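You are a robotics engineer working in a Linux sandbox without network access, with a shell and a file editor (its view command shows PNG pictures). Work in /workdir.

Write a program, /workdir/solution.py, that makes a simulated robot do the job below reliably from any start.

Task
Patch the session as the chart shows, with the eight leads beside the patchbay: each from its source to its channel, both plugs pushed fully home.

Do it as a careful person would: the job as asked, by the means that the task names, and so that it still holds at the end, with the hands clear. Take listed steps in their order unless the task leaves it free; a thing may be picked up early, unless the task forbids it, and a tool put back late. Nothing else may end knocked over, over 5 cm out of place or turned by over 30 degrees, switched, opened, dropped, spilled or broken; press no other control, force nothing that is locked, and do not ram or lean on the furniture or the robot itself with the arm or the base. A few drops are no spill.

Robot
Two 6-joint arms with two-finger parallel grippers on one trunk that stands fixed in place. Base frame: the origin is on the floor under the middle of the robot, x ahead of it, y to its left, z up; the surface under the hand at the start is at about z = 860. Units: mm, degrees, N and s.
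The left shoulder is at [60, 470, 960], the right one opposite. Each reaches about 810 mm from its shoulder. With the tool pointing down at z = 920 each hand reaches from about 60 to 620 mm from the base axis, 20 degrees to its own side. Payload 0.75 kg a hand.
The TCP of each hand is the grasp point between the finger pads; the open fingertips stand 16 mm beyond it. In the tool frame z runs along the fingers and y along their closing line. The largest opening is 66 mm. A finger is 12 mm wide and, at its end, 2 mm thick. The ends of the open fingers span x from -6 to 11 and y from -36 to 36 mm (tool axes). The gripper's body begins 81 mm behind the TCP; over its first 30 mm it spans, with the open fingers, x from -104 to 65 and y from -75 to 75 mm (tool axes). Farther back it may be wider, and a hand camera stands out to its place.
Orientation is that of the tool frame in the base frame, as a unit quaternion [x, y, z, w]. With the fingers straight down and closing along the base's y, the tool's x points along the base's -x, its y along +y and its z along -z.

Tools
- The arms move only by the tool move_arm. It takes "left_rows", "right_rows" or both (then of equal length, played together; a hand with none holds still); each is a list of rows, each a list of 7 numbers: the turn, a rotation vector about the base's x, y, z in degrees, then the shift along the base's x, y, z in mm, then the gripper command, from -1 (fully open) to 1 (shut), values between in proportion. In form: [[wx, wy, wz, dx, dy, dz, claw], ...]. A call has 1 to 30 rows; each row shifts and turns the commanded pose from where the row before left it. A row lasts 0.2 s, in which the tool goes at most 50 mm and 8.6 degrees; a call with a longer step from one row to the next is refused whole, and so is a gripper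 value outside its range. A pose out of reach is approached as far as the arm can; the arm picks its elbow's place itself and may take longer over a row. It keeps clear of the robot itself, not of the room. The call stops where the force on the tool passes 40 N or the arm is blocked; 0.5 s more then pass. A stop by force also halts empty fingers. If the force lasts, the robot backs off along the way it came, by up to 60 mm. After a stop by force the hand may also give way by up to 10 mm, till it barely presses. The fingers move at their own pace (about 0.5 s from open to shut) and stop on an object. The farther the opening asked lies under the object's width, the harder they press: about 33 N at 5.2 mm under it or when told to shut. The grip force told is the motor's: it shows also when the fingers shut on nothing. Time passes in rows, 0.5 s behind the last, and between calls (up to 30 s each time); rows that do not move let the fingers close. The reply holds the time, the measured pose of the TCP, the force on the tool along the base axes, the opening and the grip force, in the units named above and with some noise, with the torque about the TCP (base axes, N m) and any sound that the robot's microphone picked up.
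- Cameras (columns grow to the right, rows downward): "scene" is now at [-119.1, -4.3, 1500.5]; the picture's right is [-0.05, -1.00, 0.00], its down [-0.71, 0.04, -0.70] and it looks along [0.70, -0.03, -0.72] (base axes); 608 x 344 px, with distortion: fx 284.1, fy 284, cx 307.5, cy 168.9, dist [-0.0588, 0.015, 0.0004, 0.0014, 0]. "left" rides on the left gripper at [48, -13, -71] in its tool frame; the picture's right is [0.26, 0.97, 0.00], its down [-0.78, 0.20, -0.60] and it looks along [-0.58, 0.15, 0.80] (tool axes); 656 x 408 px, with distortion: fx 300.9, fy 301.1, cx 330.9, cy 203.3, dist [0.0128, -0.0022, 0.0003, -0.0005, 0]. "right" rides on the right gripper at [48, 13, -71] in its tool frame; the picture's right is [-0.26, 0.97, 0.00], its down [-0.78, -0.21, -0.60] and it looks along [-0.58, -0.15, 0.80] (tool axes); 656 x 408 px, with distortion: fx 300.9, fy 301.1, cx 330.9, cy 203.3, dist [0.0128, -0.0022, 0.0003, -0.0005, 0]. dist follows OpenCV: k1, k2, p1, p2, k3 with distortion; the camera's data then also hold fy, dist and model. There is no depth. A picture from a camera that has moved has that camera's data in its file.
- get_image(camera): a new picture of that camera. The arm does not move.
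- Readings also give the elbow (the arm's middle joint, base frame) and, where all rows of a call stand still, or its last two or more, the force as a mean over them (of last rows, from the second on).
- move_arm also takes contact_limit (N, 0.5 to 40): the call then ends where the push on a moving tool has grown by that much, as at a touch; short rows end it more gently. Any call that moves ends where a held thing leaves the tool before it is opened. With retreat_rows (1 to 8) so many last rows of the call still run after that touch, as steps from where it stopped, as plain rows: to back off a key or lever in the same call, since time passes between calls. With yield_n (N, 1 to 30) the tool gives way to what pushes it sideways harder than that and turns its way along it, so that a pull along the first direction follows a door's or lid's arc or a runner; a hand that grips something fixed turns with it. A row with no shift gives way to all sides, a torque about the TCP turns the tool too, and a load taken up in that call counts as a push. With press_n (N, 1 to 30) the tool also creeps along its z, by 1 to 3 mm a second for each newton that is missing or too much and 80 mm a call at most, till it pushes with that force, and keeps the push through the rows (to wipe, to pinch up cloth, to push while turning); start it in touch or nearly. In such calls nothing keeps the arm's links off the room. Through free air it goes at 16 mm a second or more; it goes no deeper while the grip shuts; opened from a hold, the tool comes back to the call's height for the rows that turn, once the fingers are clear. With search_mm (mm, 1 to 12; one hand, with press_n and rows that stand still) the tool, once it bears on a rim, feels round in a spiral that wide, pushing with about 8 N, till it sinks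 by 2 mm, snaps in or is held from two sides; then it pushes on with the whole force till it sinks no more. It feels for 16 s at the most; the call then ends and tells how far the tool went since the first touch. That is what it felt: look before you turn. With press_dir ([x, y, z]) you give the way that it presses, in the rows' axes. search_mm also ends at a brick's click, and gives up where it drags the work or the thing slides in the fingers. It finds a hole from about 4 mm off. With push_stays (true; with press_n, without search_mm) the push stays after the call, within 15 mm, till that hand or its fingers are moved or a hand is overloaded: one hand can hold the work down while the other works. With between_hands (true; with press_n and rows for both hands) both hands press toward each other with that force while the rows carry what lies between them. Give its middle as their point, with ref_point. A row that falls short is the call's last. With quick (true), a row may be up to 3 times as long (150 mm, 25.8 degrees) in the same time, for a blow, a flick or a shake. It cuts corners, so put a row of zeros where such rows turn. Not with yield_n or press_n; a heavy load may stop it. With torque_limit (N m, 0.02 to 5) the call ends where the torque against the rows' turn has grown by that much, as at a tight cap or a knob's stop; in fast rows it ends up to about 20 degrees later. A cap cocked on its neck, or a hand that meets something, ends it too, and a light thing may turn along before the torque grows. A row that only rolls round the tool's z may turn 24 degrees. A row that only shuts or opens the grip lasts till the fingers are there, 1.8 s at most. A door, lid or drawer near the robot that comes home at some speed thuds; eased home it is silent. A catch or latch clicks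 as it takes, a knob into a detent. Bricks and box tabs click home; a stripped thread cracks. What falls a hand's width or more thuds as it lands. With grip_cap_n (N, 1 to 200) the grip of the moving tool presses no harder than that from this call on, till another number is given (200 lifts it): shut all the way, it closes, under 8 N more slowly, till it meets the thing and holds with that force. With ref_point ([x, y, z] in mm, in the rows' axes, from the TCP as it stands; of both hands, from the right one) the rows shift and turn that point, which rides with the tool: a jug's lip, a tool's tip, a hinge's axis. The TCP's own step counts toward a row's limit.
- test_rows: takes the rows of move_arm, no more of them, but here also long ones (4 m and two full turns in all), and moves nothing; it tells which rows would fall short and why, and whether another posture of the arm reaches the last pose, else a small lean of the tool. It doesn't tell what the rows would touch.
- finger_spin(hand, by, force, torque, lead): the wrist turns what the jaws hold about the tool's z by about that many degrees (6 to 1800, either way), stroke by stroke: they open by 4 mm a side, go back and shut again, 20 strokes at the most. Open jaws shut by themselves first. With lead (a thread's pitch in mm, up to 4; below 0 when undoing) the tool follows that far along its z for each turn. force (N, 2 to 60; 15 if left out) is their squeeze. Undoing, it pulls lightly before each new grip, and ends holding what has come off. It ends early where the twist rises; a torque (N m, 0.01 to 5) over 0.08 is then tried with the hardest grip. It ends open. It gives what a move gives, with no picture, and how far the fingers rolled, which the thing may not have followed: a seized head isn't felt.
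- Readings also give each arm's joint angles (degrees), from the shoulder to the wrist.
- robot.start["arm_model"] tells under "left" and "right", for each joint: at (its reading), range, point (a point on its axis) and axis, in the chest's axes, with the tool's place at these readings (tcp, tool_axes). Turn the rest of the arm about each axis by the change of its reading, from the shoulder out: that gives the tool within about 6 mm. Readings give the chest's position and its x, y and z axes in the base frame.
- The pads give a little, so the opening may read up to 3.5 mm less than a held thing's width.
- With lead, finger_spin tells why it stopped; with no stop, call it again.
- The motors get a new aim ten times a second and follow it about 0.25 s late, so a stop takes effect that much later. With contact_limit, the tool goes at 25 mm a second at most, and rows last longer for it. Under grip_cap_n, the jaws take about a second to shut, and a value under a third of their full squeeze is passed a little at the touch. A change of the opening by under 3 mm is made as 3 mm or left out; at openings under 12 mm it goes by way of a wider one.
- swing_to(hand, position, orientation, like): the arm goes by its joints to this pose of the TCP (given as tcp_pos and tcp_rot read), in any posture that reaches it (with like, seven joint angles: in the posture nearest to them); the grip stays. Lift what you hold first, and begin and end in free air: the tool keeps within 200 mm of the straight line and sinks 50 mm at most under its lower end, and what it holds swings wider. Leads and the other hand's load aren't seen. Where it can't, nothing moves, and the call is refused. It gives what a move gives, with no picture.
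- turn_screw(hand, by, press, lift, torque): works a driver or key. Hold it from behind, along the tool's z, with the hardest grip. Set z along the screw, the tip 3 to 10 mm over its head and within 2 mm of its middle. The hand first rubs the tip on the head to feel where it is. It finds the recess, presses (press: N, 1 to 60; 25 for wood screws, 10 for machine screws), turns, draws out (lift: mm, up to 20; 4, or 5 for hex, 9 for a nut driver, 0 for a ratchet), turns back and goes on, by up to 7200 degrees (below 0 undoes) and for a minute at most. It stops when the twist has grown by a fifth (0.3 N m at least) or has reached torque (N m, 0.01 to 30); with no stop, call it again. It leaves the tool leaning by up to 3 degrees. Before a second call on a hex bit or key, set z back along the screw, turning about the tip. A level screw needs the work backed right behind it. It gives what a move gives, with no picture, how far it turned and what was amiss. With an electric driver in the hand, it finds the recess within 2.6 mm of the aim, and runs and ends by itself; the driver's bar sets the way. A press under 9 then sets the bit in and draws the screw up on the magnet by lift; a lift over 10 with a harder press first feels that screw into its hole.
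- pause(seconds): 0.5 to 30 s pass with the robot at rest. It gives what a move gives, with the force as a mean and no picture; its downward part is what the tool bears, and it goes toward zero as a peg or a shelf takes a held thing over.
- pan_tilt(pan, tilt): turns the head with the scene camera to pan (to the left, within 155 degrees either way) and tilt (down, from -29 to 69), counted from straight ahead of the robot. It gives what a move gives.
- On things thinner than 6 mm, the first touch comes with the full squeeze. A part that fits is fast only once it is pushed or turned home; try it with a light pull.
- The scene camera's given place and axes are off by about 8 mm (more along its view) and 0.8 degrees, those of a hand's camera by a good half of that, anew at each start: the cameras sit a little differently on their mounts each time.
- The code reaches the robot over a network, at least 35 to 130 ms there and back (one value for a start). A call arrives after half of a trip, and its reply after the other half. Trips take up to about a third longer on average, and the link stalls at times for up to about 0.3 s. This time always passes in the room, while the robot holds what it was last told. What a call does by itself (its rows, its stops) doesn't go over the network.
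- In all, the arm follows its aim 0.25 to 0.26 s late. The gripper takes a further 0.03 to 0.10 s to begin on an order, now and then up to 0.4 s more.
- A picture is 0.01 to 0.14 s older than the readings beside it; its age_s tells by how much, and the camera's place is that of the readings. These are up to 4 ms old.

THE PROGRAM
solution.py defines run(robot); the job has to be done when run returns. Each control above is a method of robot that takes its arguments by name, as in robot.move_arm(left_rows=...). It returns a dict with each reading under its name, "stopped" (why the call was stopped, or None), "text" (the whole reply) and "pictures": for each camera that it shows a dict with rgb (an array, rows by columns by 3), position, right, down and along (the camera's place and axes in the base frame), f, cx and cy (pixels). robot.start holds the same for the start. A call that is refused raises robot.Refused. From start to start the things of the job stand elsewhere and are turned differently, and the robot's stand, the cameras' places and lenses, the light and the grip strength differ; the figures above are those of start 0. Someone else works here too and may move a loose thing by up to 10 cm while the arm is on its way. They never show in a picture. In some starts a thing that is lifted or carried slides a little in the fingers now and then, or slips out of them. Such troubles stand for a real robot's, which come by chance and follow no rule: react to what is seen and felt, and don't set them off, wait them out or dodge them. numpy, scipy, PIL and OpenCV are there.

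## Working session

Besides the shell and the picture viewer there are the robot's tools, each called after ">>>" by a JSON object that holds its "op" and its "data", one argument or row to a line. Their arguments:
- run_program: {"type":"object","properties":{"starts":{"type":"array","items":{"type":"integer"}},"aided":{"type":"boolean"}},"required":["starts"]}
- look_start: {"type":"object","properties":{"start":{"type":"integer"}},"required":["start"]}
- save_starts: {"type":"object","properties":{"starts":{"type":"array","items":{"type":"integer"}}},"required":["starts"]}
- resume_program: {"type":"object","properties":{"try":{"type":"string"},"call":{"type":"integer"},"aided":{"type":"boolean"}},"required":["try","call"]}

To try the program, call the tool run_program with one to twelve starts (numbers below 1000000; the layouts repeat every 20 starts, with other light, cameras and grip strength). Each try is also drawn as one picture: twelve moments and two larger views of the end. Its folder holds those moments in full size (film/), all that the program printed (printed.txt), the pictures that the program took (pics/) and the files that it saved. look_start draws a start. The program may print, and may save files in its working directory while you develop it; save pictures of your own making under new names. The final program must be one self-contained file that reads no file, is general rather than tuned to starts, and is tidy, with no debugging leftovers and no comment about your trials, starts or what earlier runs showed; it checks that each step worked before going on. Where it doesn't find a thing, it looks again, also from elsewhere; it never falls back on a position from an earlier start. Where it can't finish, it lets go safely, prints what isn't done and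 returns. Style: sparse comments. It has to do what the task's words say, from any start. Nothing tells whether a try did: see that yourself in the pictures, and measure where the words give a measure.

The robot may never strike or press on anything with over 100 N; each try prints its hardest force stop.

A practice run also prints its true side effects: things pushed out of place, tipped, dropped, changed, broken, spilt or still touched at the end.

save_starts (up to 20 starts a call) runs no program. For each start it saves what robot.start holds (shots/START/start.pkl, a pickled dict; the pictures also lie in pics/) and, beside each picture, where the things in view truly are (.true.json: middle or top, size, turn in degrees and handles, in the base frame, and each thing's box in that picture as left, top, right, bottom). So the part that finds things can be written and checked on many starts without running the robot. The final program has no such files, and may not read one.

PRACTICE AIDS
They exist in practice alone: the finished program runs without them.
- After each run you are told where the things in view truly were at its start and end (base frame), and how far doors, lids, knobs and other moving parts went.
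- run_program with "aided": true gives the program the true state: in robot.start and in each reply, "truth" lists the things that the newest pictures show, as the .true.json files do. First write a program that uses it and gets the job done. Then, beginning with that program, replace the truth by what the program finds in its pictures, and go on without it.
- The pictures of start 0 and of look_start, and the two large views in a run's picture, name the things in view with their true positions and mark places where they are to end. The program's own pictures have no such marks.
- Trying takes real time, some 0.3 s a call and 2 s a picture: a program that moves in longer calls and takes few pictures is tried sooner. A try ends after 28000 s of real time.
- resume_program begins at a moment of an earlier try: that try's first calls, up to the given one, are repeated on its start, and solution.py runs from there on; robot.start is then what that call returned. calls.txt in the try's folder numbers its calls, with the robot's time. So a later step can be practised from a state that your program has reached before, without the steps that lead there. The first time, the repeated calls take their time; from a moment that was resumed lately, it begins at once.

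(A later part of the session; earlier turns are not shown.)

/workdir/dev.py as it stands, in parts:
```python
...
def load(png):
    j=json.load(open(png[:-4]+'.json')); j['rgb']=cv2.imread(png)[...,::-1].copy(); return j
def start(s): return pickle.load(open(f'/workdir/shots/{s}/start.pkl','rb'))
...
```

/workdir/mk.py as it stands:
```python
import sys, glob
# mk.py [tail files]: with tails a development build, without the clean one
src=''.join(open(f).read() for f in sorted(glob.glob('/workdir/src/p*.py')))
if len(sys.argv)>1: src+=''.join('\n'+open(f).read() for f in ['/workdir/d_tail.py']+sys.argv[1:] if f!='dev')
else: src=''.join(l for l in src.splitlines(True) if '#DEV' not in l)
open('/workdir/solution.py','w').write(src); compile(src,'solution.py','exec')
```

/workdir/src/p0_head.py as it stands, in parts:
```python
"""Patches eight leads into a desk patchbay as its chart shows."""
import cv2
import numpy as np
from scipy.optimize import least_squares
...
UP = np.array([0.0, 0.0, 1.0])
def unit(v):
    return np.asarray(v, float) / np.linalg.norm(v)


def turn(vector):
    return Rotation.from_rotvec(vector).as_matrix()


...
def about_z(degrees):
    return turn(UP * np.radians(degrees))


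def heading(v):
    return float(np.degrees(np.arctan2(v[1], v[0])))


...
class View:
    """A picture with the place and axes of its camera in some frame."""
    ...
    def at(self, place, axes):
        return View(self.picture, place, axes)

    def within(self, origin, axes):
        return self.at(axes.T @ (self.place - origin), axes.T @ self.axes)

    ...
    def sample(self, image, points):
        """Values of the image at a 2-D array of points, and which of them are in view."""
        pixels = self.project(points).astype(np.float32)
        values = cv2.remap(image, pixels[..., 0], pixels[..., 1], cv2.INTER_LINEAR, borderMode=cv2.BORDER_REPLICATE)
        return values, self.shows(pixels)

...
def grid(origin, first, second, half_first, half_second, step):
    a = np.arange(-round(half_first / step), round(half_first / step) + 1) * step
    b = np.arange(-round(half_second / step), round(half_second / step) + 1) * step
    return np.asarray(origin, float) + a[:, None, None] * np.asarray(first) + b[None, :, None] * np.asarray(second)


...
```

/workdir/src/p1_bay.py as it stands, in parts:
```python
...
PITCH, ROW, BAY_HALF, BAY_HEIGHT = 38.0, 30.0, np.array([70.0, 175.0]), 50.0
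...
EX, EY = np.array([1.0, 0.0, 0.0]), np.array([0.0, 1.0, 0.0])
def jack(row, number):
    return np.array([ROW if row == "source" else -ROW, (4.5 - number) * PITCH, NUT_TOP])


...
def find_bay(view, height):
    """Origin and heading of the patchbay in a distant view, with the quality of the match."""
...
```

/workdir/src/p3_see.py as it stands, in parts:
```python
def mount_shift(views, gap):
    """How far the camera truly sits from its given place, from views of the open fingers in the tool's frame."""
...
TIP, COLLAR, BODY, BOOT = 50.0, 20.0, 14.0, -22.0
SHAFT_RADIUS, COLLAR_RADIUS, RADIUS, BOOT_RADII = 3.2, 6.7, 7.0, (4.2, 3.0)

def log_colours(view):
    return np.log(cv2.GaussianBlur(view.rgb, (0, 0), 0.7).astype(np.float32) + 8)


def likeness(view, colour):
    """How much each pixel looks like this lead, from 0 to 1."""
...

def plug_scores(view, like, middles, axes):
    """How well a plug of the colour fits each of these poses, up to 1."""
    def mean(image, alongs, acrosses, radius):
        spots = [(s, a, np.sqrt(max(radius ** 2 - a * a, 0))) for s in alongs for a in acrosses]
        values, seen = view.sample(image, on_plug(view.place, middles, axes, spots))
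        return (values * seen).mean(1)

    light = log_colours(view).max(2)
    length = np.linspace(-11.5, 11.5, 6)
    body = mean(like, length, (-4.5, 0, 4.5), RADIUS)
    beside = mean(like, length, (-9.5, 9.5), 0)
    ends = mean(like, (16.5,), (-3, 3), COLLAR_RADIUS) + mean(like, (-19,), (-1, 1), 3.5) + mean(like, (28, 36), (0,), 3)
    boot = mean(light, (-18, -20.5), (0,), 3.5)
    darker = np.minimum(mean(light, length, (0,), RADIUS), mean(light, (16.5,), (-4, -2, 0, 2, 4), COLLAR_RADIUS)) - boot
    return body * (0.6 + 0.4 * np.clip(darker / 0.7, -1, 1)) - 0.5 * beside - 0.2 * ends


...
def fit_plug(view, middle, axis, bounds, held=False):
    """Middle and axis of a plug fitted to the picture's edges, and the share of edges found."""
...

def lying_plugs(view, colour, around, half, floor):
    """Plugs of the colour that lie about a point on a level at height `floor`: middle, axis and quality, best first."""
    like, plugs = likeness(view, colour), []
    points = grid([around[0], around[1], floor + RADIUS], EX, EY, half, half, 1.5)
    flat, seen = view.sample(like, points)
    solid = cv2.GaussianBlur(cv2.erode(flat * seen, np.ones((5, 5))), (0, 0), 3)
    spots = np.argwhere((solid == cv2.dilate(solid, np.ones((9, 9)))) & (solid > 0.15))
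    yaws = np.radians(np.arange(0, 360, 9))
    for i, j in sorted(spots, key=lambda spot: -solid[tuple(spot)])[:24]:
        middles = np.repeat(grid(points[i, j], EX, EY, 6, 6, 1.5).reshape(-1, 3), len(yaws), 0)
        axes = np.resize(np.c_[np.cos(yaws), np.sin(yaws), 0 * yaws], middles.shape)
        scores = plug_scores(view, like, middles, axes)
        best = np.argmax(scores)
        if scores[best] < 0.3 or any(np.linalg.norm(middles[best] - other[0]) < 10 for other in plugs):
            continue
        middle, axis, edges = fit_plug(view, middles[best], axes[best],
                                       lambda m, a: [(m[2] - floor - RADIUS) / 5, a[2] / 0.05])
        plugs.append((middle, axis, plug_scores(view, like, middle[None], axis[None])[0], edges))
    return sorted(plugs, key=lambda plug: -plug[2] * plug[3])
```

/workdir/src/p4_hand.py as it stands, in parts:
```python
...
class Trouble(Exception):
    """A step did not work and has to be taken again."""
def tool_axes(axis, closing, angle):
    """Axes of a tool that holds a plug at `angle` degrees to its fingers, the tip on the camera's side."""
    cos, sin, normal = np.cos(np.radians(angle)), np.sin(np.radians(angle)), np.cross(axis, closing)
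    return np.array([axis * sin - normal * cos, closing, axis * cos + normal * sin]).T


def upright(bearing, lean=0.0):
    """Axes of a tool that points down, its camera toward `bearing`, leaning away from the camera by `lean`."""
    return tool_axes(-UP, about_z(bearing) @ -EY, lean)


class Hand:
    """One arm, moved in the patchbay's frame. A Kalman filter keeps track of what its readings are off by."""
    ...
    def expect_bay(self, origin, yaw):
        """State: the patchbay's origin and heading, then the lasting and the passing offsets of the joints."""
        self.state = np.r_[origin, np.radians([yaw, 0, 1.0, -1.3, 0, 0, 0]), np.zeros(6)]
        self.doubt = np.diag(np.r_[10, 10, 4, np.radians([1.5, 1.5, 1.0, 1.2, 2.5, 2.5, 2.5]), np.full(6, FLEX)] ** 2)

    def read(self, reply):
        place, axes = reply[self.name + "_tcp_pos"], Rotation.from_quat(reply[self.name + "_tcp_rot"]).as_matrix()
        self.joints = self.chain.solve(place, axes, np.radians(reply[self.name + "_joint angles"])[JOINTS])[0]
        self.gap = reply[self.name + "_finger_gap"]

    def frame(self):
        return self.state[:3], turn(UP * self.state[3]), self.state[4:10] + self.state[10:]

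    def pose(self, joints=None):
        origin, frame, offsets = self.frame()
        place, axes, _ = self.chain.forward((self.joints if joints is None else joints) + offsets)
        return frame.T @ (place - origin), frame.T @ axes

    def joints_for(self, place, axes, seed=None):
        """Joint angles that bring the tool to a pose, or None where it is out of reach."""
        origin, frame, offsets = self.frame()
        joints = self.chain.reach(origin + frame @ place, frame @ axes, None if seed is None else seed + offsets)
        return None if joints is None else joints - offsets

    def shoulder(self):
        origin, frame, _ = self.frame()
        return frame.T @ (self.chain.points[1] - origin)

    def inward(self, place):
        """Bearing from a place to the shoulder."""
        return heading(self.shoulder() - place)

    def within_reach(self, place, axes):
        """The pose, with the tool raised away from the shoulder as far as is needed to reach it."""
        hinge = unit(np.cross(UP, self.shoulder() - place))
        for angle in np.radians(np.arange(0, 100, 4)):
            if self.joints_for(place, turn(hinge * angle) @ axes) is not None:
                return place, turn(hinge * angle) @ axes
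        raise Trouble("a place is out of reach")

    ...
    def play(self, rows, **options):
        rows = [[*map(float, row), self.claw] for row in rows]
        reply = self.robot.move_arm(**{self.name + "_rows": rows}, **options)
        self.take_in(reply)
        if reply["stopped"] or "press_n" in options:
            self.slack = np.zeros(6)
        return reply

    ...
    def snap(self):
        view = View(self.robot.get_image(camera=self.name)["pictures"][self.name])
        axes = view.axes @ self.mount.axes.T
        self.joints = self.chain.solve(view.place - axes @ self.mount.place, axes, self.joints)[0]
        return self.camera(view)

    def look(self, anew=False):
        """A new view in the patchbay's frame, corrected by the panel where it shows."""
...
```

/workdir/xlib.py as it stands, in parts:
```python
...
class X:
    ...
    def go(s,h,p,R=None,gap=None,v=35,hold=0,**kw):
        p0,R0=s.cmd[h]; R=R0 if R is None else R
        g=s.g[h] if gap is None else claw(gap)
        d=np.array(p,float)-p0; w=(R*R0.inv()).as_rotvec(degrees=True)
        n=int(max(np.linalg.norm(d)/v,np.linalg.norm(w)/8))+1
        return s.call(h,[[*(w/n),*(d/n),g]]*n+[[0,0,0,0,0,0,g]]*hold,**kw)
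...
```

```bash
cd /workdir && python3 - <<'E'
s=open('src/p3_see.py').read()
i=s.index('def lying_plugs')
s=s[:i]+'''def floor_at(points):
    return np.where(np.all(np.abs(np.asarray(points)[..., :2]) <= BAY_HALF, -1), 0.0, -BAY_HEIGHT)


def lying_plugs(view, colour, around=(0, 0), half=(200, 620)):
    """The plugs of a colour that a view shows lying on the desk or the panel, best first."""
    like, plugs = likeness(view, colour), []
    points = grid([around[0], around[1], 0], EX, EY, *half, 1.5)
    points[..., 2] = floor_at(points) + RADIUS
    flat, seen = view.sample(like, points)
    solid = cv2.GaussianBlur(cv2.erode(flat * seen, np.ones((5, 5))), (0, 0), 3)
    spots = np.argwhere((solid == cv2.dilate(solid, np.ones((9, 9)))) & (solid > 0.15))
    yaws = np.radians(np.arange(0, 360, 8))
    for i, j in sorted(spots, key=lambda spot: -solid[tuple(spot)])[:24]:
        middles = np.repeat(grid(points[i, j], EX, EY, 6, 6, 1.5).reshape(-1, 3), len(yaws), 0)
        axes = np.resize(np.c_[np.cos(yaws), np.sin(yaws), 0 * yaws], middles.shape)
        scores = plug_scores(view, like, colour, middles, axes)
        best = np.argmax(scores)
        if scores[best] < 0.3 or any(np.linalg.norm(middles[best] - other.middle) < 10 for other in plugs):
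            continue
        middle, axis, edges = fit_plug(view, middles[best], axes[best],
                                       lambda m, a: [(m[2] - points[i, j, 2]) / 3, a[2] / 0.05])
        plugs.append(Plug(middle, axis, edges * plug_scores(view, like, colour, middle[None], axis[None])[0]))
    return sorted(plugs, key=lambda plug: -plug.quality)


def held_plug(view, colour, expected):
    """The plug between the fingers, from a view in the tool's frame."""
    like = likeness(view, colour)
    angles, along, across = (part.ravel() for part in np.meshgrid(
        np.radians(np.arange(0, 115, 2.5)), np.arange(-12, 13, 1.5), np.arange(-8, 9, 1.5)))
    axes = np.c_[np.sin(angles), 0 * angles, np.cos(angles)]
    middles = expected.middle * [1, 0, 1] + axes * along[:, None] + np.cross(EY, axes) * across[:, None]
    best = np.argmax(plug_scores(view, like, colour, middles, axes))
    middle, axis, edges = fit_plug(view, middles[best], axes[best], lambda m, a: [m[1] / 1.0, a[1] / 0.03], held=True)
    return Plug(middle, axis, edges * plug_scores(view, like, colour, middle[None], axis[None])[0])
'''
s=s.replace('def plug_scores(view, like, middles, axes):','def plug_scores(view, like, colour, middles, axes):')
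s=s.replace('''    ends = mean(like, (16.5,), (-3, 3), COLLAR_RADIUS) + mean(like, (-19,), (-1, 1), 3.5) + mean(like, (28, 36), (0,), 3)
''','''    metal = mean(like, (16.5,), (-3, 3), COLLAR_RADIUS) + mean(like, (28, 36), (0,), 3)
    ends = mean(like, (-19,), (-1, 1), 3.5) + (0.3 if colour == "white" else 1.0) * metal
''')
s=s.replace('''

def log_colours''','''Plug = namedtuple("Plug", "middle axis quality", defaults=[1.0])


def log_colours''',1)
open('src/p3_see.py','w').write(s)
s=open('src/p0_head.py').read()
s=s.replace('import cv2\n','from collections import namedtuple\nfrom itertools import product\n\nimport cv2\n')
open('src/p0_head.py','w').write(s)
E
cat > src/p5_job.py <<'E'


CHART = {"red": (1, 3), "blue": (2, 1), "yellow": (3, 5), "green": (4, 2),
         "orange": (5, 7), "white": (6, 4), "purple": (7, 8), "pink": (8, 6)}
PAD = np.array([5.5, 0.0, 9.0])


def hand_points(gap):
    """Points on the fingers, the camera and the body of the gripper, in the tool's frame."""
    finger = ((16, 0, 11, 2), (4, -5, 15, 5), (-8, -8, 18, 8), (-20, -10, 22, 11), (-32, -12, 26, 14),
              (-45, -15, 30, 16), (-63, -20, 28, 22))
    points = [(x, k * (gap / 2 + out * share), z)
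              for z, back, front, out in finger for x in (back, front) for k in (-1, 1) for share in (0, 1)]
    points += [(x, y, z) for x, z in ((45, -60), (55, -59), (64, -58), (71, -67), (78, -77)) for y in range(-33, 34, 11)]
    points += product((-35, 35), (-42 - gap / 2, 42 + gap / 2), (-81,))
    points += product((-104, -70), (-25, 25), (-105, -135))
    return np.array(points + list(product((-45, 45), (-45, 45), (-200,))), float)


def outside_box(points, low, high):
    beyond = np.maximum(low - points, points - high)
    return np.linalg.norm(np.maximum(beyond, 0), axis=1) + np.minimum(beyond.max(1), 0)


def outside_rod(points, first, last, radius):
    share = np.clip((points - first) @ (last - first) / np.sum((last - first) ** 2), 0, 1)
    return np.linalg.norm(points - first - share[:, None] * (last - first), axis=1) - radius


def outside_fixtures(points):
    """Distance from the patchbay, the chart behind it and the things at the back of the desk."""
    x, y, z = points.T
    chart = np.max([0.3 * (z + BAY_HEIGHT) - 0.95 * (x - 85), y - 250, -200 - y, z - 250], 0)
    return np.min([outside_box(points, np.r_[-BAY_HALF, -200], np.r_[BAY_HALF, 1]), chart,
                   np.maximum(200 - x, z - 45)], 0)


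def hand_angle(plug):
    return float(np.degrees(np.arctan2(plug.axis[0], plug.axis[2])))


class Job:
    def __init__(self, robot):
        self.robot = robot
        self.hands = {1: Hand(robot, "left"), -1: Hand(robot, "right")}
        self.loose = {colour: [] for colour in CHART}
        self.seated = {}

    def clearance(self, place, axes, gap, but=None):
        points = place + hand_points(gap) @ axes.T
        distances = [outside_fixtures(points)]
        for key in self.seated:
            foot = jack(*key)
            distances += [outside_rod(points, foot, foot + UP * 29, RADIUS), outside_rod(points, foot, foot + UP * 42, 4)]
        for plug in sum(self.loose.values(), []):
            if plug is not but:
                distances += [outside_rod(points, plug.middle - 12 * plug.axis, plug.middle + 15 * plug.axis, RADIUS)]
        return float(np.min(distances))

    def park(self, hand):
        place = hand.shoulder() + about_z(-15 * hand.side) @ [210, 0, 150]
        hand.go((place, upright(180)), gap=OPEN)

    def set_out(self):
        for hand in self.hands.values():
            self.park(hand)
        origin, yaw, quality = find_bay(View(self.robot.get_image(camera="scene")["pictures"]["scene"]), 910)
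        note("log", "bay", origin, yaw, quality)  #DEV
        for hand in self.hands.values():
            hand.expect_bay(origin, yaw)
            views = [hand.snap()]
            hand.go(hand.within_reach(np.array([-30, hand.side * 300, 130]), upright(180, -15)))
            views.append(hand.snap())
            shift = mount_shift([view.at(hand.mount.place, hand.mount.axes) for view in views], hand.gap)
            note("log", "mount", shift)  #DEV
            hand.mount_shift = shift
            hand.go(hand.within_reach(np.array([-20, hand.side * 160, 120]), upright(hand.side * 80, -10)))
            hand.look(anew=True)
            for y in (300, 400):
                hand.go(hand.within_reach(np.array([-20, hand.side * y, 130]), upright(180, -15)))
                self.sight(hand.look(), CHART)

    def sight(self, view, colours, **where):
        for colour in colours:
            fresh = [plug for plug in lying_plugs(view, colour, **where) if plug.quality > 0.5]
            note("plugs", view, colour, fresh)  #DEV
            old = [plug for plug in self.loose[colour]
                   if all(np.linalg.norm(plug.middle - new.middle) > 18 for new in fresh)]
            self.loose[colour] = (fresh + old)[:2 - list(self.seated.values()).count(colour)]

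    def grasp(self, hand, plug):
        """The tool's pose and opening for a lying plug, chosen to keep clear of what is around it."""
        options = []
        for lean, tilt, gap in product(range(-30, 31, 10), range(-20, 21, 5), (28, 22)):
            closing = turn(plug.axis * np.radians(tilt)) @ unit(np.cross(plug.axis, UP))
            axes = tool_axes(plug.axis, closing, 90 - lean)
            corners = np.array(list(product((0, 11), (-8, 8), (16,)))) - PAD
            pad = PAD + UP * (-RADIUS - (corners @ axes.T)[:, 2].min()) / -axes[2, 2]
            place = plug.middle - axes @ pad
            room = min(self.clearance(place - axes[:, 2] * back, axes, gap, plug) for back in (0, 20))
            cost = 0.08 * abs(lean - 20) + 0.12 * abs(tilt) + 0.3 * (28 - gap) + max(0.0, 9 - room)
            options.append((cost, room, place, axes, gap))
        for _, room, place, axes, gap in sorted(options, key=lambda option: option[0]):
            if all(hand.joints_for(place - axes[:, 2] * back, axes) is not None for back in (0, 45)):
                note("log", "grasp", room, gap, np.degrees(np.arcsin([axes[:, 2] @ plug.axis, axes[2, 1]])))  #DEV
                return place, axes, gap
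        raise Trouble("a plug is out of reach")

    def pick(self, hand, colour, plug):
        place, axes, gap = self.grasp(hand, plug)
        hand.go(hand.within_reach(place + UP * 110, axes), (place - axes[:, 2] * 45 + plug.axis * 10, axes), gap=50)
        self.sight(hand.look(), [colour], around=plug.middle, half=(60, 60))
        plug = min(self.loose[colour], key=lambda other: np.linalg.norm(other.middle - plug.middle))
        place, axes, gap = self.grasp(hand, plug)
        hand.go((place - axes[:, 2] * 28, axes), (place - axes[:, 2] * 24, axes), (place - UP * 3, axes), gap=gap, pace=12)
        place, axes = hand.pose()
        note("log", "picked at", axes.T @ (plug.middle - place))  #DEV
        hand.grip(0)
        self.loose[colour] = [other for other in self.loose[colour] if other is not plug]
        if not 9.5 < hand.gap < 13.5:
            raise Trouble("the fingers missed the plug")
        return Plug(axes.T @ (plug.middle - place) * [1, 0, 1], unit(axes.T @ plug.axis * [1, 0, 1]))

    def pivot(self, hand, held, angle, grip=8):
        """Turns the plug toward the line of the fingers, by its tip against the patchbay's cheek."""
        out, first = hand.side * EY, hand_angle(held)
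        spot, poses = out * BAY_HALF[1] - UP * 18, []
        for share in np.linspace(0, 1, 9):
            axes = upright(heading(-out), np.clip(first - 70, 0, 20) * (1 - share))
            now = np.radians(first + (angle - first) * share)
            axis = np.array([np.sin(now), 0, np.cos(now)])
            poses.append((spot - out * (3 - 3 * share) - axes @ (held.middle + axis * (TIP - 2)), axes))
        place, axes = hand.pose()
        above = np.r_[place[:2], 45.0]
        hand.go((above, axes), (poses[0][0] + out * 15 + UP * 45, poses[0][1]), (poses[0][0] + out * 12, poses[0][1]))
        hand.look()
        hand.go(*poses, pace=8, grip_cap_n=grip)
        hand.look()
        hand.grip(0, grip_cap_n=200)
        hand.go((poses[-1][0] + out * 10, poses[-1][1]), (poses[-1][0] + out * 10 + UP * 80, poses[-1][1]))
        return Plug(held.middle, axis)

    def stance(self, hand, target, held):
        """The tool's axes that hold the plug upright over a jack, clear of the plugs around it."""
        options, tip = [], held.middle + held.axis * TIP
        for swing in range(-60, 61, 10):
            axes = upright(hand.inward(target) + swing, hand_angle(held))
            axes = turn(np.cross(axes @ held.axis, -UP)) @ axes
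            room = self.clearance(target - UP * 30 - axes @ tip, axes, 22)
            options.append((0.05 * abs(swing) + max(0.0, 8 - room), room, axes))
        for _, room, axes in sorted(options, key=lambda option: option[0]):
            if hand.joints_for(target + UP * 12 - axes @ tip, axes) is not None:
                note("log", "stance", room, heading(axes[:, 0]) - hand.inward(target))  #DEV
                return axes
        raise Trouble("a jack is out of reach")

    def in_hand(self, hand, colour, held):
        view = hand.look().within(*hand.pose())
        held = held_plug(view, colour, held)
        note("held", hand, view, colour, held)  #DEV
        return held

    def insert(self, hand, colour, key, held):
        target = jack(*key)
        axes = self.stance(hand, target, held)
        tip = held.middle + held.axis * TIP
        hand.go(hand.within_reach(target + UP * 75 - axes @ tip, axes), hand.within_reach(target + UP * 25 - axes @ tip, axes))
        for attempt in range(5):
            held = self.in_hand(hand, colour, held)
            place, axes = hand.pose()
            tip = held.middle + held.axis * TIP
            miss = place + axes @ tip - target
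            note("log", "miss", miss, axes @ held.axis)  #DEV
            if attempt and np.linalg.norm(miss[:2]) < 1.2:
                break
            axes = turn(np.cross(axes @ held.axis, -UP)) @ axes
            hand.go((target + UP * 6 - axes @ tip, axes), pace=15)
        still = [np.zeros(6)]
        hand.play(still * 3, press_n=10, press_dir=[0, 0, -1], search_mm=6)
        self.in_hand(hand, colour, held)
        for force in (18, 24, 30):
            if hand.play(still * 12, press_n=force, press_dir=[0, 0, -1], yield_n=2).get("heard"):
                break
        self.in_hand(hand, colour, held)
        self.seated[key] = colour
        place, axes = hand.pose()
        hand.go((place + UP * 12, axes))
        hand.grip(24)
        place, axes = hand.pose()
        hand.go((place - axes[:, 2] * 45, axes), hand.within_reach(place - axes[:, 2] * 45 + UP * 60, axes))
E
cat > d_tail.py <<'E'
import os, pickle, time, traceback
np.set_printoptions(precision=1, suppress=True, linewidth=220)
class Dev:
    log=None; n=0; robot=None; recs=[]; last=None; truth=None; job=None; clock=0; t0=time.time()
def dlog(*a):
    if Dev.log is None: Dev.log=open('log.txt','w'); os.makedirs('im',exist_ok=True)
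    print(f'[{Dev.n} {Dev.clock:.0f}]',*[round(float(x),2) if isinstance(x,float) else x for x in a],file=Dev.log,flush=True)
class Spy:
    def __init__(s,robot): s._r=robot; s.start=robot.start; s.Refused=robot.Refused
    def __getattr__(s,k):
        f=getattr(s._r,k)
        def call(**kw):
            r=f(**kw); Dev.n+=1; Dev.clock=r.get('clock',Dev.clock)
            if k=='get_image':
                c=kw['camera']; p=r['pictures'][c]; Dev.last=f'im/{Dev.n:04d}_{c[0]}.png'; dlog('img',c)
                cv2.imwrite(Dev.last,p['rgb'][...,::-1]); T=r.get('truth'); Dev.truth=T['things'] if isinstance(T,dict) else T
            elif k=='move_arm':
                h='left' if 'left_rows' in kw else 'right'
                dlog('mv',h[0],len(kw[h+'_rows']),{a:b for a,b in kw.items() if 'rows' not in a and a!='press_dir'} or '',np.array(r[h+'_tcp_pos']),'F',np.array(r[h+'_contact_force']),'gap',r[h+'_finger_gap'],r[h+'_grip_force'],r['stopped'] or '',r.get('heard') or '',r.get(f'the {h} tool went since the first touch') or '')
            return r
        return call
def rec(kind,view,**kw):
    Dev.recs.append(dict(kind=kind,file=Dev.last,pic={k:v for k,v in view.picture.items() if k!='rgb'},place=view.place,axes=view.axes,truth=Dev.truth,**kw))
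def note(kind,*a):
    if kind=='log': dlog(*a)
    elif kind=='path':
        h,path=a
        if Dev.job:
            c=[Dev.job.clearance(*h.pose(q),h.gap) for q in path]
            if min(c)<5: dlog('   tight',np.array(c).round())
    elif kind=='look':
        h,prior,view,reach,fit=a
        dlog('   look',h.name[0],h.pose()[0],'marks',fit and fit[2:],'reach',reach,'moved',view.place-prior.place)
        rec('look',view,pose=h.pose(),hand=h.name,prior=(prior.place,prior.axes),seated=dict(Dev.job.seated))
    elif kind=='plugs':
        view,c,P=a
        if P: dlog('   plugs',c,[(p.middle.round(),round(heading(p.axis)),round(float(p.quality),2)) for p in P])
    elif kind=='held':
        h,view,c,p=a; place,axes=h.pose()
        dlog('   held',p.middle,'angle',hand_angle(p),'side',float(np.degrees(p.axis[1])),'q',float(p.quality),'tip',place+axes@(p.middle+p.axis*TIP),[(t['centre'],t['tilt']) for t in Dev.truth or [] if t['name']==c+' patch plug'])
        rec('held',view,colour=c,pose=(place,axes),plug=tuple(p),hand=h.name)
    elif kind=='point':
        job=Dev.job; state=dict(job.__dict__,robot=None,hands={k:dict(h.__dict__,robot=None,chain=None,mount=(h.mount.place,h.mount.axes)) for k,h in job.hands.items()})
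        def plain(x):
            if isinstance(x,Plug): return ('Plug',)+tuple(x)
            if isinstance(x,dict): return {k:plain(v) for k,v in x.items()}
            if isinstance(x,list): return [plain(v) for v in x]
            return x
        pickle.dump((Dev.n,plain(state)),open(f'ck_{Dev.n:04d}.pkl','wb')); dlog('== point',*a); pickle.dump(Dev.recs,open('recs.pkl','wb'))
def dev_job(robot,resume=None):
    spy=Spy(robot)
    if resume:
        folder=resume.rsplit('/',1)[0]
        spy.start=pickle.load(open(f'/workdir/runs/{folder}/start.pkl','rb'))
    pickle.dump(dict(spy.start),open('start.pkl','wb'))
    job=Dev.job=Job(spy)
    if resume:
        def full(x):
            if isinstance(x,tuple) and x and isinstance(x[0],str) and x[0]=='Plug': return Plug(*x[1:])
            if isinstance(x,dict): return {k:full(v) for k,v in x.items()}
            if isinstance(x,list): return [full(v) for v in x]
            return x
        Dev.n,state=pickle.load(open(f'/workdir/runs/{resume}.pkl','rb')); state=full(state)
        for k,h in job.hands.items(): h.__dict__.update({a:b for a,b in state['hands'][k].items() if a not in('robot','chain','mount')})
        job.__dict__.update({a:b for a,b in state.items() if a not in('robot','hands')})
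    return job
def dev_run(robot,f,resume=None):
    try: f(dev_job(robot,resume))
    except Exception: dlog(traceback.format_exc()); print(traceback.format_exc()[-600:])
    finally: pickle.dump(Dev.recs,open('recs.pkl','wb')); dlog('real',time.time()-Dev.t0)
E
cat > e.py <<'E'
def exp(job):
    job.set_out(); note('point')
    h=job.hands[1]
    for key,grip in ((('source',1),8),(('channel',3),200)):
        plug=max(job.loose['red'],key=lambda p:p.middle[1])
        held=job.pick(h,'red',plug); job.in_hand(h,'red',held)
        held=job.pivot(h,held,28,grip); held=job.in_hand(h,'red',held)
        job.insert(h,'red',key,held); note('point')
        h.go(h.within_reach(np.array([-20,230,130]),upright(150,-15)),gap=66); job.sight(h.look(),['red']); job.robot.get_image(camera='scene')
def run(robot): dev_run(robot,exp)
E
python3 mk.py e.py && cat > t11.py <<'E'
# dry run with a fake robot, to catch slips in the code
from dev import *
class Fake:
    Refused=Exception
    def __init__(s,n):
        s.start=start(n); s.r=dict(s.start)
    def move_arm(s,**kw):
        return s.r
H=Hand(Fake(0),'left'); H.expect_bay([371,38,910],4)
for b in range(0,360,30):
    t=time.time(); q=H.joints_for(np.array([0,230,0.]),upright(b,0)); print(b,None if q is None else np.degrees(q),time.time()-t)
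H=Hand(Fake(0),'right'); H.expect_bay([371,38,910],4)
for b in range(0,360,30):
    t=time.time(); q=H.joints_for(np.array([0,-230,0.]),upright(b,20)); print(b,None if q is None else np.degrees(q),time.time()-t)
E
python3 t11.py
```

```text
0 [  34.49    5.49  112.92   -0.03   61.86 -141.54] 0.002442598342895508
30 [  34.5     5.49  112.91   -0.05   61.88 -111.52] 0.0021555423736572266
60 [ 34.5    5.5  112.9   -0.05  61.91 -81.52] 0.0013530254364013672
90 [ 34.49   5.51 112.89  -0.04  61.93 -51.53] 0.001310110092163086
120 [ 34.49   5.51 112.88  -0.02  61.95 -21.55] 0.0028951168060302734
150 [ 34.48   5.51 112.88   0.01  61.95   8.43] 0.0014946460723876953
180 [ 34.47   5.51 112.89   0.03  61.94  38.41] 0.0013964176177978516
210 [ 34.47   5.5  112.89   0.05  61.92  68.4 ] 0.0012869834899902344
240 [ 34.47   5.5  112.9    0.05  61.89  98.4 ] 0.0013267993927001953
270 [ 34.47   5.49 112.91   0.04  61.87 128.41] 0.0013065338134765625
300 [ 34.48   5.48 112.92   0.02  61.85 158.43] 0.0012717247009277344
330 None 0.0012984275817871094
0 [  35.63   28.83   79.48   10.31   89.19 -150.13] 0.0020112991333007812
30 None 0.002115964889526367
60 [ 43.59  30.15  77.21  -6.84  91.72 160.46] 0.001949310302734375
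90 [ 47.08  26.39  83.59 -14.5   84.43 136.24] 0.001772165298461914
120 [ 49.24  20.84  92.71 -20.11  73.23 112.14] 0.00435948371887207
150 [ 49.27  14.81 102.13 -22.38  60.07  85.93] 0.00212860107421875
180 [ 46.6    9.78 109.56 -18.26  47.48  53.37] 0.0016622543334960938
210 [ 41.64   7.3  113.07  -4.03  40.21  10.21] 0.0013546943664550781
240 [ 36.17   8.32 111.65  13.43  43.33 -36.29] 0.0016286373138427734
270 [ 32.38  12.43 105.71  21.67  54.39 -73.19] 0.0013413429260253906
300 [  31.28   18.22   96.88   21.62   67.71 -101.49] 0.0012912750244140625
330 [  32.61   24.14   87.33   17.21   79.99 -126.12] 0.0015091896057128906
```

>>> {"op": "run_program", "data": {
  "starts": [0,1,3,12],
  "aided": true
}}

```text
start 0: the program ran to its end; ended at 129 s after 89 calls; force stops 0; side effects: none; picture: runs/011_start0/film.png
truly, at the start (base frame, mm): red patch lead middle [408.0, 325.0, 863.0]; red patch plug middle [302.0, 308.0, 866.0], turned 110.0 degrees; red patch plug middle [313.0, 274.0, 866.0], turned 109.0 degrees; blue patch lead middle [445.0, -180.0, 863.0]; blue patch plug middle [339.0, -163.0, 866.0], turned 91.0 degrees; blue patch plug middle [340.0, -199.0, 866.0], turned 91.0 degrees; yellow patch lead middle [457.0, 444.0, 863.0]; yellow patch plug middle [351.0, 462.0, 866.0], turned 90.0 degrees; yellow patch plug middle [351.0, 426.0, 866.0], turned 90.0 degrees; green patch lead middle [457.0, -324.0, 863.0]; green patch plug middle [351.0, -306.0, 866.0], turned 90.0 degrees; green patch plug middle [351.0, -342.0, 866.0], turned 90.0 degrees; orange patch lead middle [457.0, 372.0, 865.0]; orange patch plug middle [351.0, 390.0, 866.0], turned 90.0 degrees; orange patch plug middle [351.0, 354.0, 866.0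], turned 90.0 degrees; white patch lead middle [455.0, -253.0, 863.0]
truly, at the end (base frame, mm): red patch lead middle [376.0, 108.0, 981.0]; red patch plug middle [377.0, 179.0, 927.0], turned -18.0 degrees; red patch plug middle [322.0, 99.0, 916.0], turned 103.0 degrees; blue patch lead middle [445.0, -180.0, 863.0]; blue patch plug middle [339.0, -163.0, 866.0], turned 91.0 degrees; blue patch plug middle [340.0, -199.0, 866.0], turned 91.0 degrees; yellow patch lead middle [457.0, 444.0, 863.0]; yellow patch plug middle [351.0, 462.0, 866.0], turned 90.0 degrees; yellow patch plug middle [351.0, 426.0, 866.0], turned 90.0 degrees; green patch lead middle [457.0, -324.0, 863.0]; green patch plug middle [351.0, -306.0, 866.0], turned 90.0 degrees; green patch plug middle [351.0, -342.0, 866.0], turned 90.0 degrees; orange patch lead middle [457.0, 377.0, 863.0]; orange patch plug middle [351.0, 390.0, 866.0], turned 90.0 degrees; orange patch plug middle [351.0, 355.0, 866.0], turned 96.0 degrees; white patch lead middle [455.0, -253.0, 863.0]

start 1: the program ran to its end; ended at 97 s after 60 calls; force stops 2, the hardest at 40 N; side effects: patch red lead b is still touched; picture: runs/011_start1/film.png
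truly, at the start (base frame, mm): red patch lead middle [429.0, 197.0, 898.0]; red patch plug middle [338.0, 214.0, 866.0], turned 90.0 degrees; red patch plug middle [339.0, 178.0, 866.0], turned 90.0 degrees; blue patch lead middle [447.0, -245.0, 863.0]; blue patch plug middle [338.0, -242.0, 866.0], turned 105.0 degrees; blue patch plug middle [347.0, -277.0, 866.0], turned 105.0 degrees; yellow patch lead middle [407.0, 343.0, 864.0]; yellow patch plug middle [301.0, 362.0, 866.0], turned 89.0 degrees; yellow patch plug middle [301.0, 326.0, 866.0], turned 90.0 degrees; green patch lead middle [407.0, -424.0, 863.0]; green patch plug middle [301.0, -406.0, 866.0], turned 90.0 degrees; green patch plug middle [301.0, -442.0, 866.0], turned 90.0 degrees; orange patch lead middle [398.0, 276.0, 863.0]; orange patch plug middle [290.0, 288.0, 866.0], turned 93.0 degrees; orange patch plug middle [292.0, 252.0, 866.0], turned 93.0 degrees; white patch lead middle [541.0, -343.0, 863.0]
truly, at the end (base frame, mm): red patch lead middle [348.0, 76.0, 923.0]; red patch plug middle [384.0, 179.0, 882.0], turned 2.0 degrees; blue patch lead middle [447.0, -245.0, 863.0]; blue patch plug middle [338.0, -242.0, 866.0], turned 105.0 degrees; blue patch plug middle [347.0, -277.0, 866.0], turned 105.0 degrees; yellow patch lead middle [407.0, 343.0, 864.0]; yellow patch plug middle [301.0, 362.0, 866.0], turned 89.0 degrees; yellow patch plug middle [301.0, 326.0, 866.0], turned 90.0 degrees; green patch lead middle [407.0, -424.0, 863.0]; green patch plug middle [301.0, -406.0, 866.0], turned 90.0 degrees; green patch plug middle [301.0, -442.0, 866.0], turned 90.0 degrees; orange patch lead middle [398.0, 276.0, 863.0]; orange patch plug middle [290.0, 288.0, 866.0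], turned 93.0 degrees; orange patch plug middle [292.0, 252.0, 866.0], turned 93.0 degrees; white patch lead middle [541.0, -343.0, 863.0]; white patch plug middle [433.0, -335.0, 866.0], turned 95.0 degrees
Traceback (most recent call last):
  File "solution.py", line 852, in dev_run
    try: f(dev_job(robot,resume))
         ~^^^^^^^^^^^^^^^^^^^^^^^
  File "solution.py", line 861, in exp
    held=job.pick(h,'red',plug); job.in_hand(h,'red',held)
  File "solution.py", line 714, in pick
    raise Trouble("the fingers missed the plug")
<run_path>.Trouble: the fingers missed the plug

start 3: the program ran to its end; ended at 57 s after 40 calls; force stops 1, the hardest at 51 N; side effects: patch red lead a is still touched; picture: runs/011_start3/film.png
truly, at the start (base frame, mm): red patch lead middle [512.0, 271.0, 891.0]; red patch plug middle [415.0, 288.0, 866.0], turned 90.0 degrees; red patch plug middle [415.0, 252.0, 866.0], turned 90.0 degrees; blue patch lead middle [507.0, -180.0, 863.0]; blue patch plug middle [401.0, -162.0, 866.0], turned 90.0 degrees; blue patch plug middle [401.0, -198.0, 866.0], turned 90.0 degrees; yellow patch lead middle [501.0, 447.0, 863.0]; yellow patch plug middle [394.0, 462.0, 866.0], turned 92.0 degrees; yellow patch plug middle [395.0, 426.0, 866.0], turned 92.0 degrees; green patch lead middle [507.0, -324.0, 864.0]; green patch plug middle [401.0, -306.0, 866.0], turned 90.0 degrees; green patch plug middle [401.0, -342.0, 866.0], turned 90.0 degrees; orange patch lead middle [552.0, 363.0, 863.0]; orange patch plug middle [446.0, 383.0, 866.0], turned 89.0 degrees; orange patch plug middle [445.0, 347.0, 866.0], turned 89.0 degrees; white patch lead middle [507.0, -252.0, 863.0]
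truly, at the end (base frame, mm): red patch lead middle [503.0, 211.0, 976.0]; red patch plug middle [444.0, 179.0, 983.0], turned -6.0 degrees; blue patch lead middle [507.0, -180.0, 863.0]; blue patch plug middle [401.0, -162.0, 866.0], turned 90.0 degrees; blue patch plug middle [401.0, -198.0, 866.0], turned 90.0 degrees; yellow patch lead middle [501.0, 447.0, 863.0]; green patch lead middle [507.0, -324.0, 864.0]; green patch plug middle [401.0, -306.0, 866.0], turned 90.0 degrees; green patch plug middle [401.0, -342.0, 866.0], turned 90.0 degrees; orange patch lead middle [552.0, 363.0, 863.0]; orange patch plug middle [446.0, 383.0, 866.0], turned 89.0 degrees; white patch lead middle [507.0, -252.0, 863.0]; white patch plug middle [401.0, -234.0, 866.0], turned 90.0 degrees; white patch plug middle [401.0, -270.0, 866.0], turned 90.0 degrees; purple patch lead middle [559.0, 527.0, 863.0]; purple patch plug middle [453.0, 506.0, 866.0], turned 91.0 degrees
Traceback (most recent call last):
  File "solution.py", line 852, in dev_run
    try: f(dev_job(robot,resume))
         ~^^^^^^^^^^^^^^^^^^^^^^^
  File "solution.py", line 863, in exp
    job.insert(h,'red',key,held); note('point')
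    ~~~~~~~~~~^^^^^^^^^^^^^^^^^^
  File "solution.py", line 770, in insert
    hand.go((target + UP * 6 - axes @ tip, axes), pace=15)
    ~~~~~~~^^^^^^^^^^^^^^^^^^^^^^^^^^^^^^^^^^^^^^^^^^^^^^^
  File "solution.py", line 543, in go
    raise Trouble("the arm was stopped")
<run_path>.Trouble: the arm was stopped

start 12: the program ran to its end; ended at 49 s after 33 calls; force stops 0; side effects: patch red lead a is still touched; picture: runs/011_start12/film.png
truly, at the start (base frame, mm): red patch lead middle [407.0, 199.0, 863.0]; red patch plug middle [301.0, 218.0, 866.0], turned 90.0 degrees; red patch plug middle [301.0, 182.0, 866.0], turned 90.0 degrees; blue patch lead middle [379.0, -263.0, 863.0]; blue patch plug middle [273.0, -245.0, 866.0], turned 90.0 degrees; blue patch plug middle [273.0, -281.0, 866.0], turned 90.0 degrees; yellow patch lead middle [396.0, 339.0, 863.0]; yellow patch plug middle [291.0, 363.0, 866.0], turned 81.0 degrees; yellow patch plug middle [289.0, 327.0, 866.0], turned 89.0 degrees; green patch lead middle [407.0, -424.0, 863.0]; green patch plug middle [301.0, -406.0, 866.0], turned 90.0 degrees; green patch plug middle [301.0, -442.0, 866.0], turned 90.0 degrees; orange patch lead middle [407.0, 272.0, 863.0]; orange patch plug middle [301.0, 290.0, 866.0], turned 90.0 degrees; orange patch plug middle [301.0, 254.0, 866.0], turned 90.0 degrees; white patch lead middle [453.0, -350.0, 863.0]
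truly, at the end (base frame, mm): red patch lead middle [360.0, 189.0, 909.0]; red patch plug middle [304.0, 174.0, 1023.0], turned -131.0 degrees; red patch plug middle [297.0, 171.0, 867.0], turned 74.0 degrees; blue patch lead middle [379.0, -263.0, 863.0]; blue patch plug middle [273.0, -245.0, 866.0], turned 90.0 degrees; blue patch plug middle [273.0, -281.0, 866.0], turned 90.0 degrees; yellow patch lead middle [396.0, 339.0, 863.0]; yellow patch plug middle [291.0, 363.0, 866.0], turned 81.0 degrees; yellow patch plug middle [289.0, 327.0, 866.0], turned 89.0 degrees; green patch lead middle [407.0, -424.0, 863.0]; green patch plug middle [301.0, -406.0, 866.0], turned 90.0 degrees; green patch plug middle [301.0, -442.0, 866.0], turned 90.0 degrees; orange patch lead middle [407.0, 272.0, 863.0]; orange patch plug middle [301.0, 290.0, 866.0], turned 90.0 degrees; orange patch plug middle [301.0, 254.0, 866.0], turned 90.0 degrees; white patch lead middle [453.0, -350.0, 863.0]
Traceback (most recent call last):
  File "solution.py", line 852, in dev_run
    try: f(dev_job(robot,resume))
         ~^^^^^^^^^^^^^^^^^^^^^^^
  File "solution.py", line 863, in exp
    job.insert(h,'red',key,held); note('point')
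    ~~~~~~~~~~^^^^^^^^^^^^^^^^^^
  File "solution.py", line 758, in insert
    axes = self.stance(hand, target, held)
  File "solution.py", line 748, in stance
    raise Trouble("a jack is out of reach")
<run_path>.Trouble: a jack is out of reach
```

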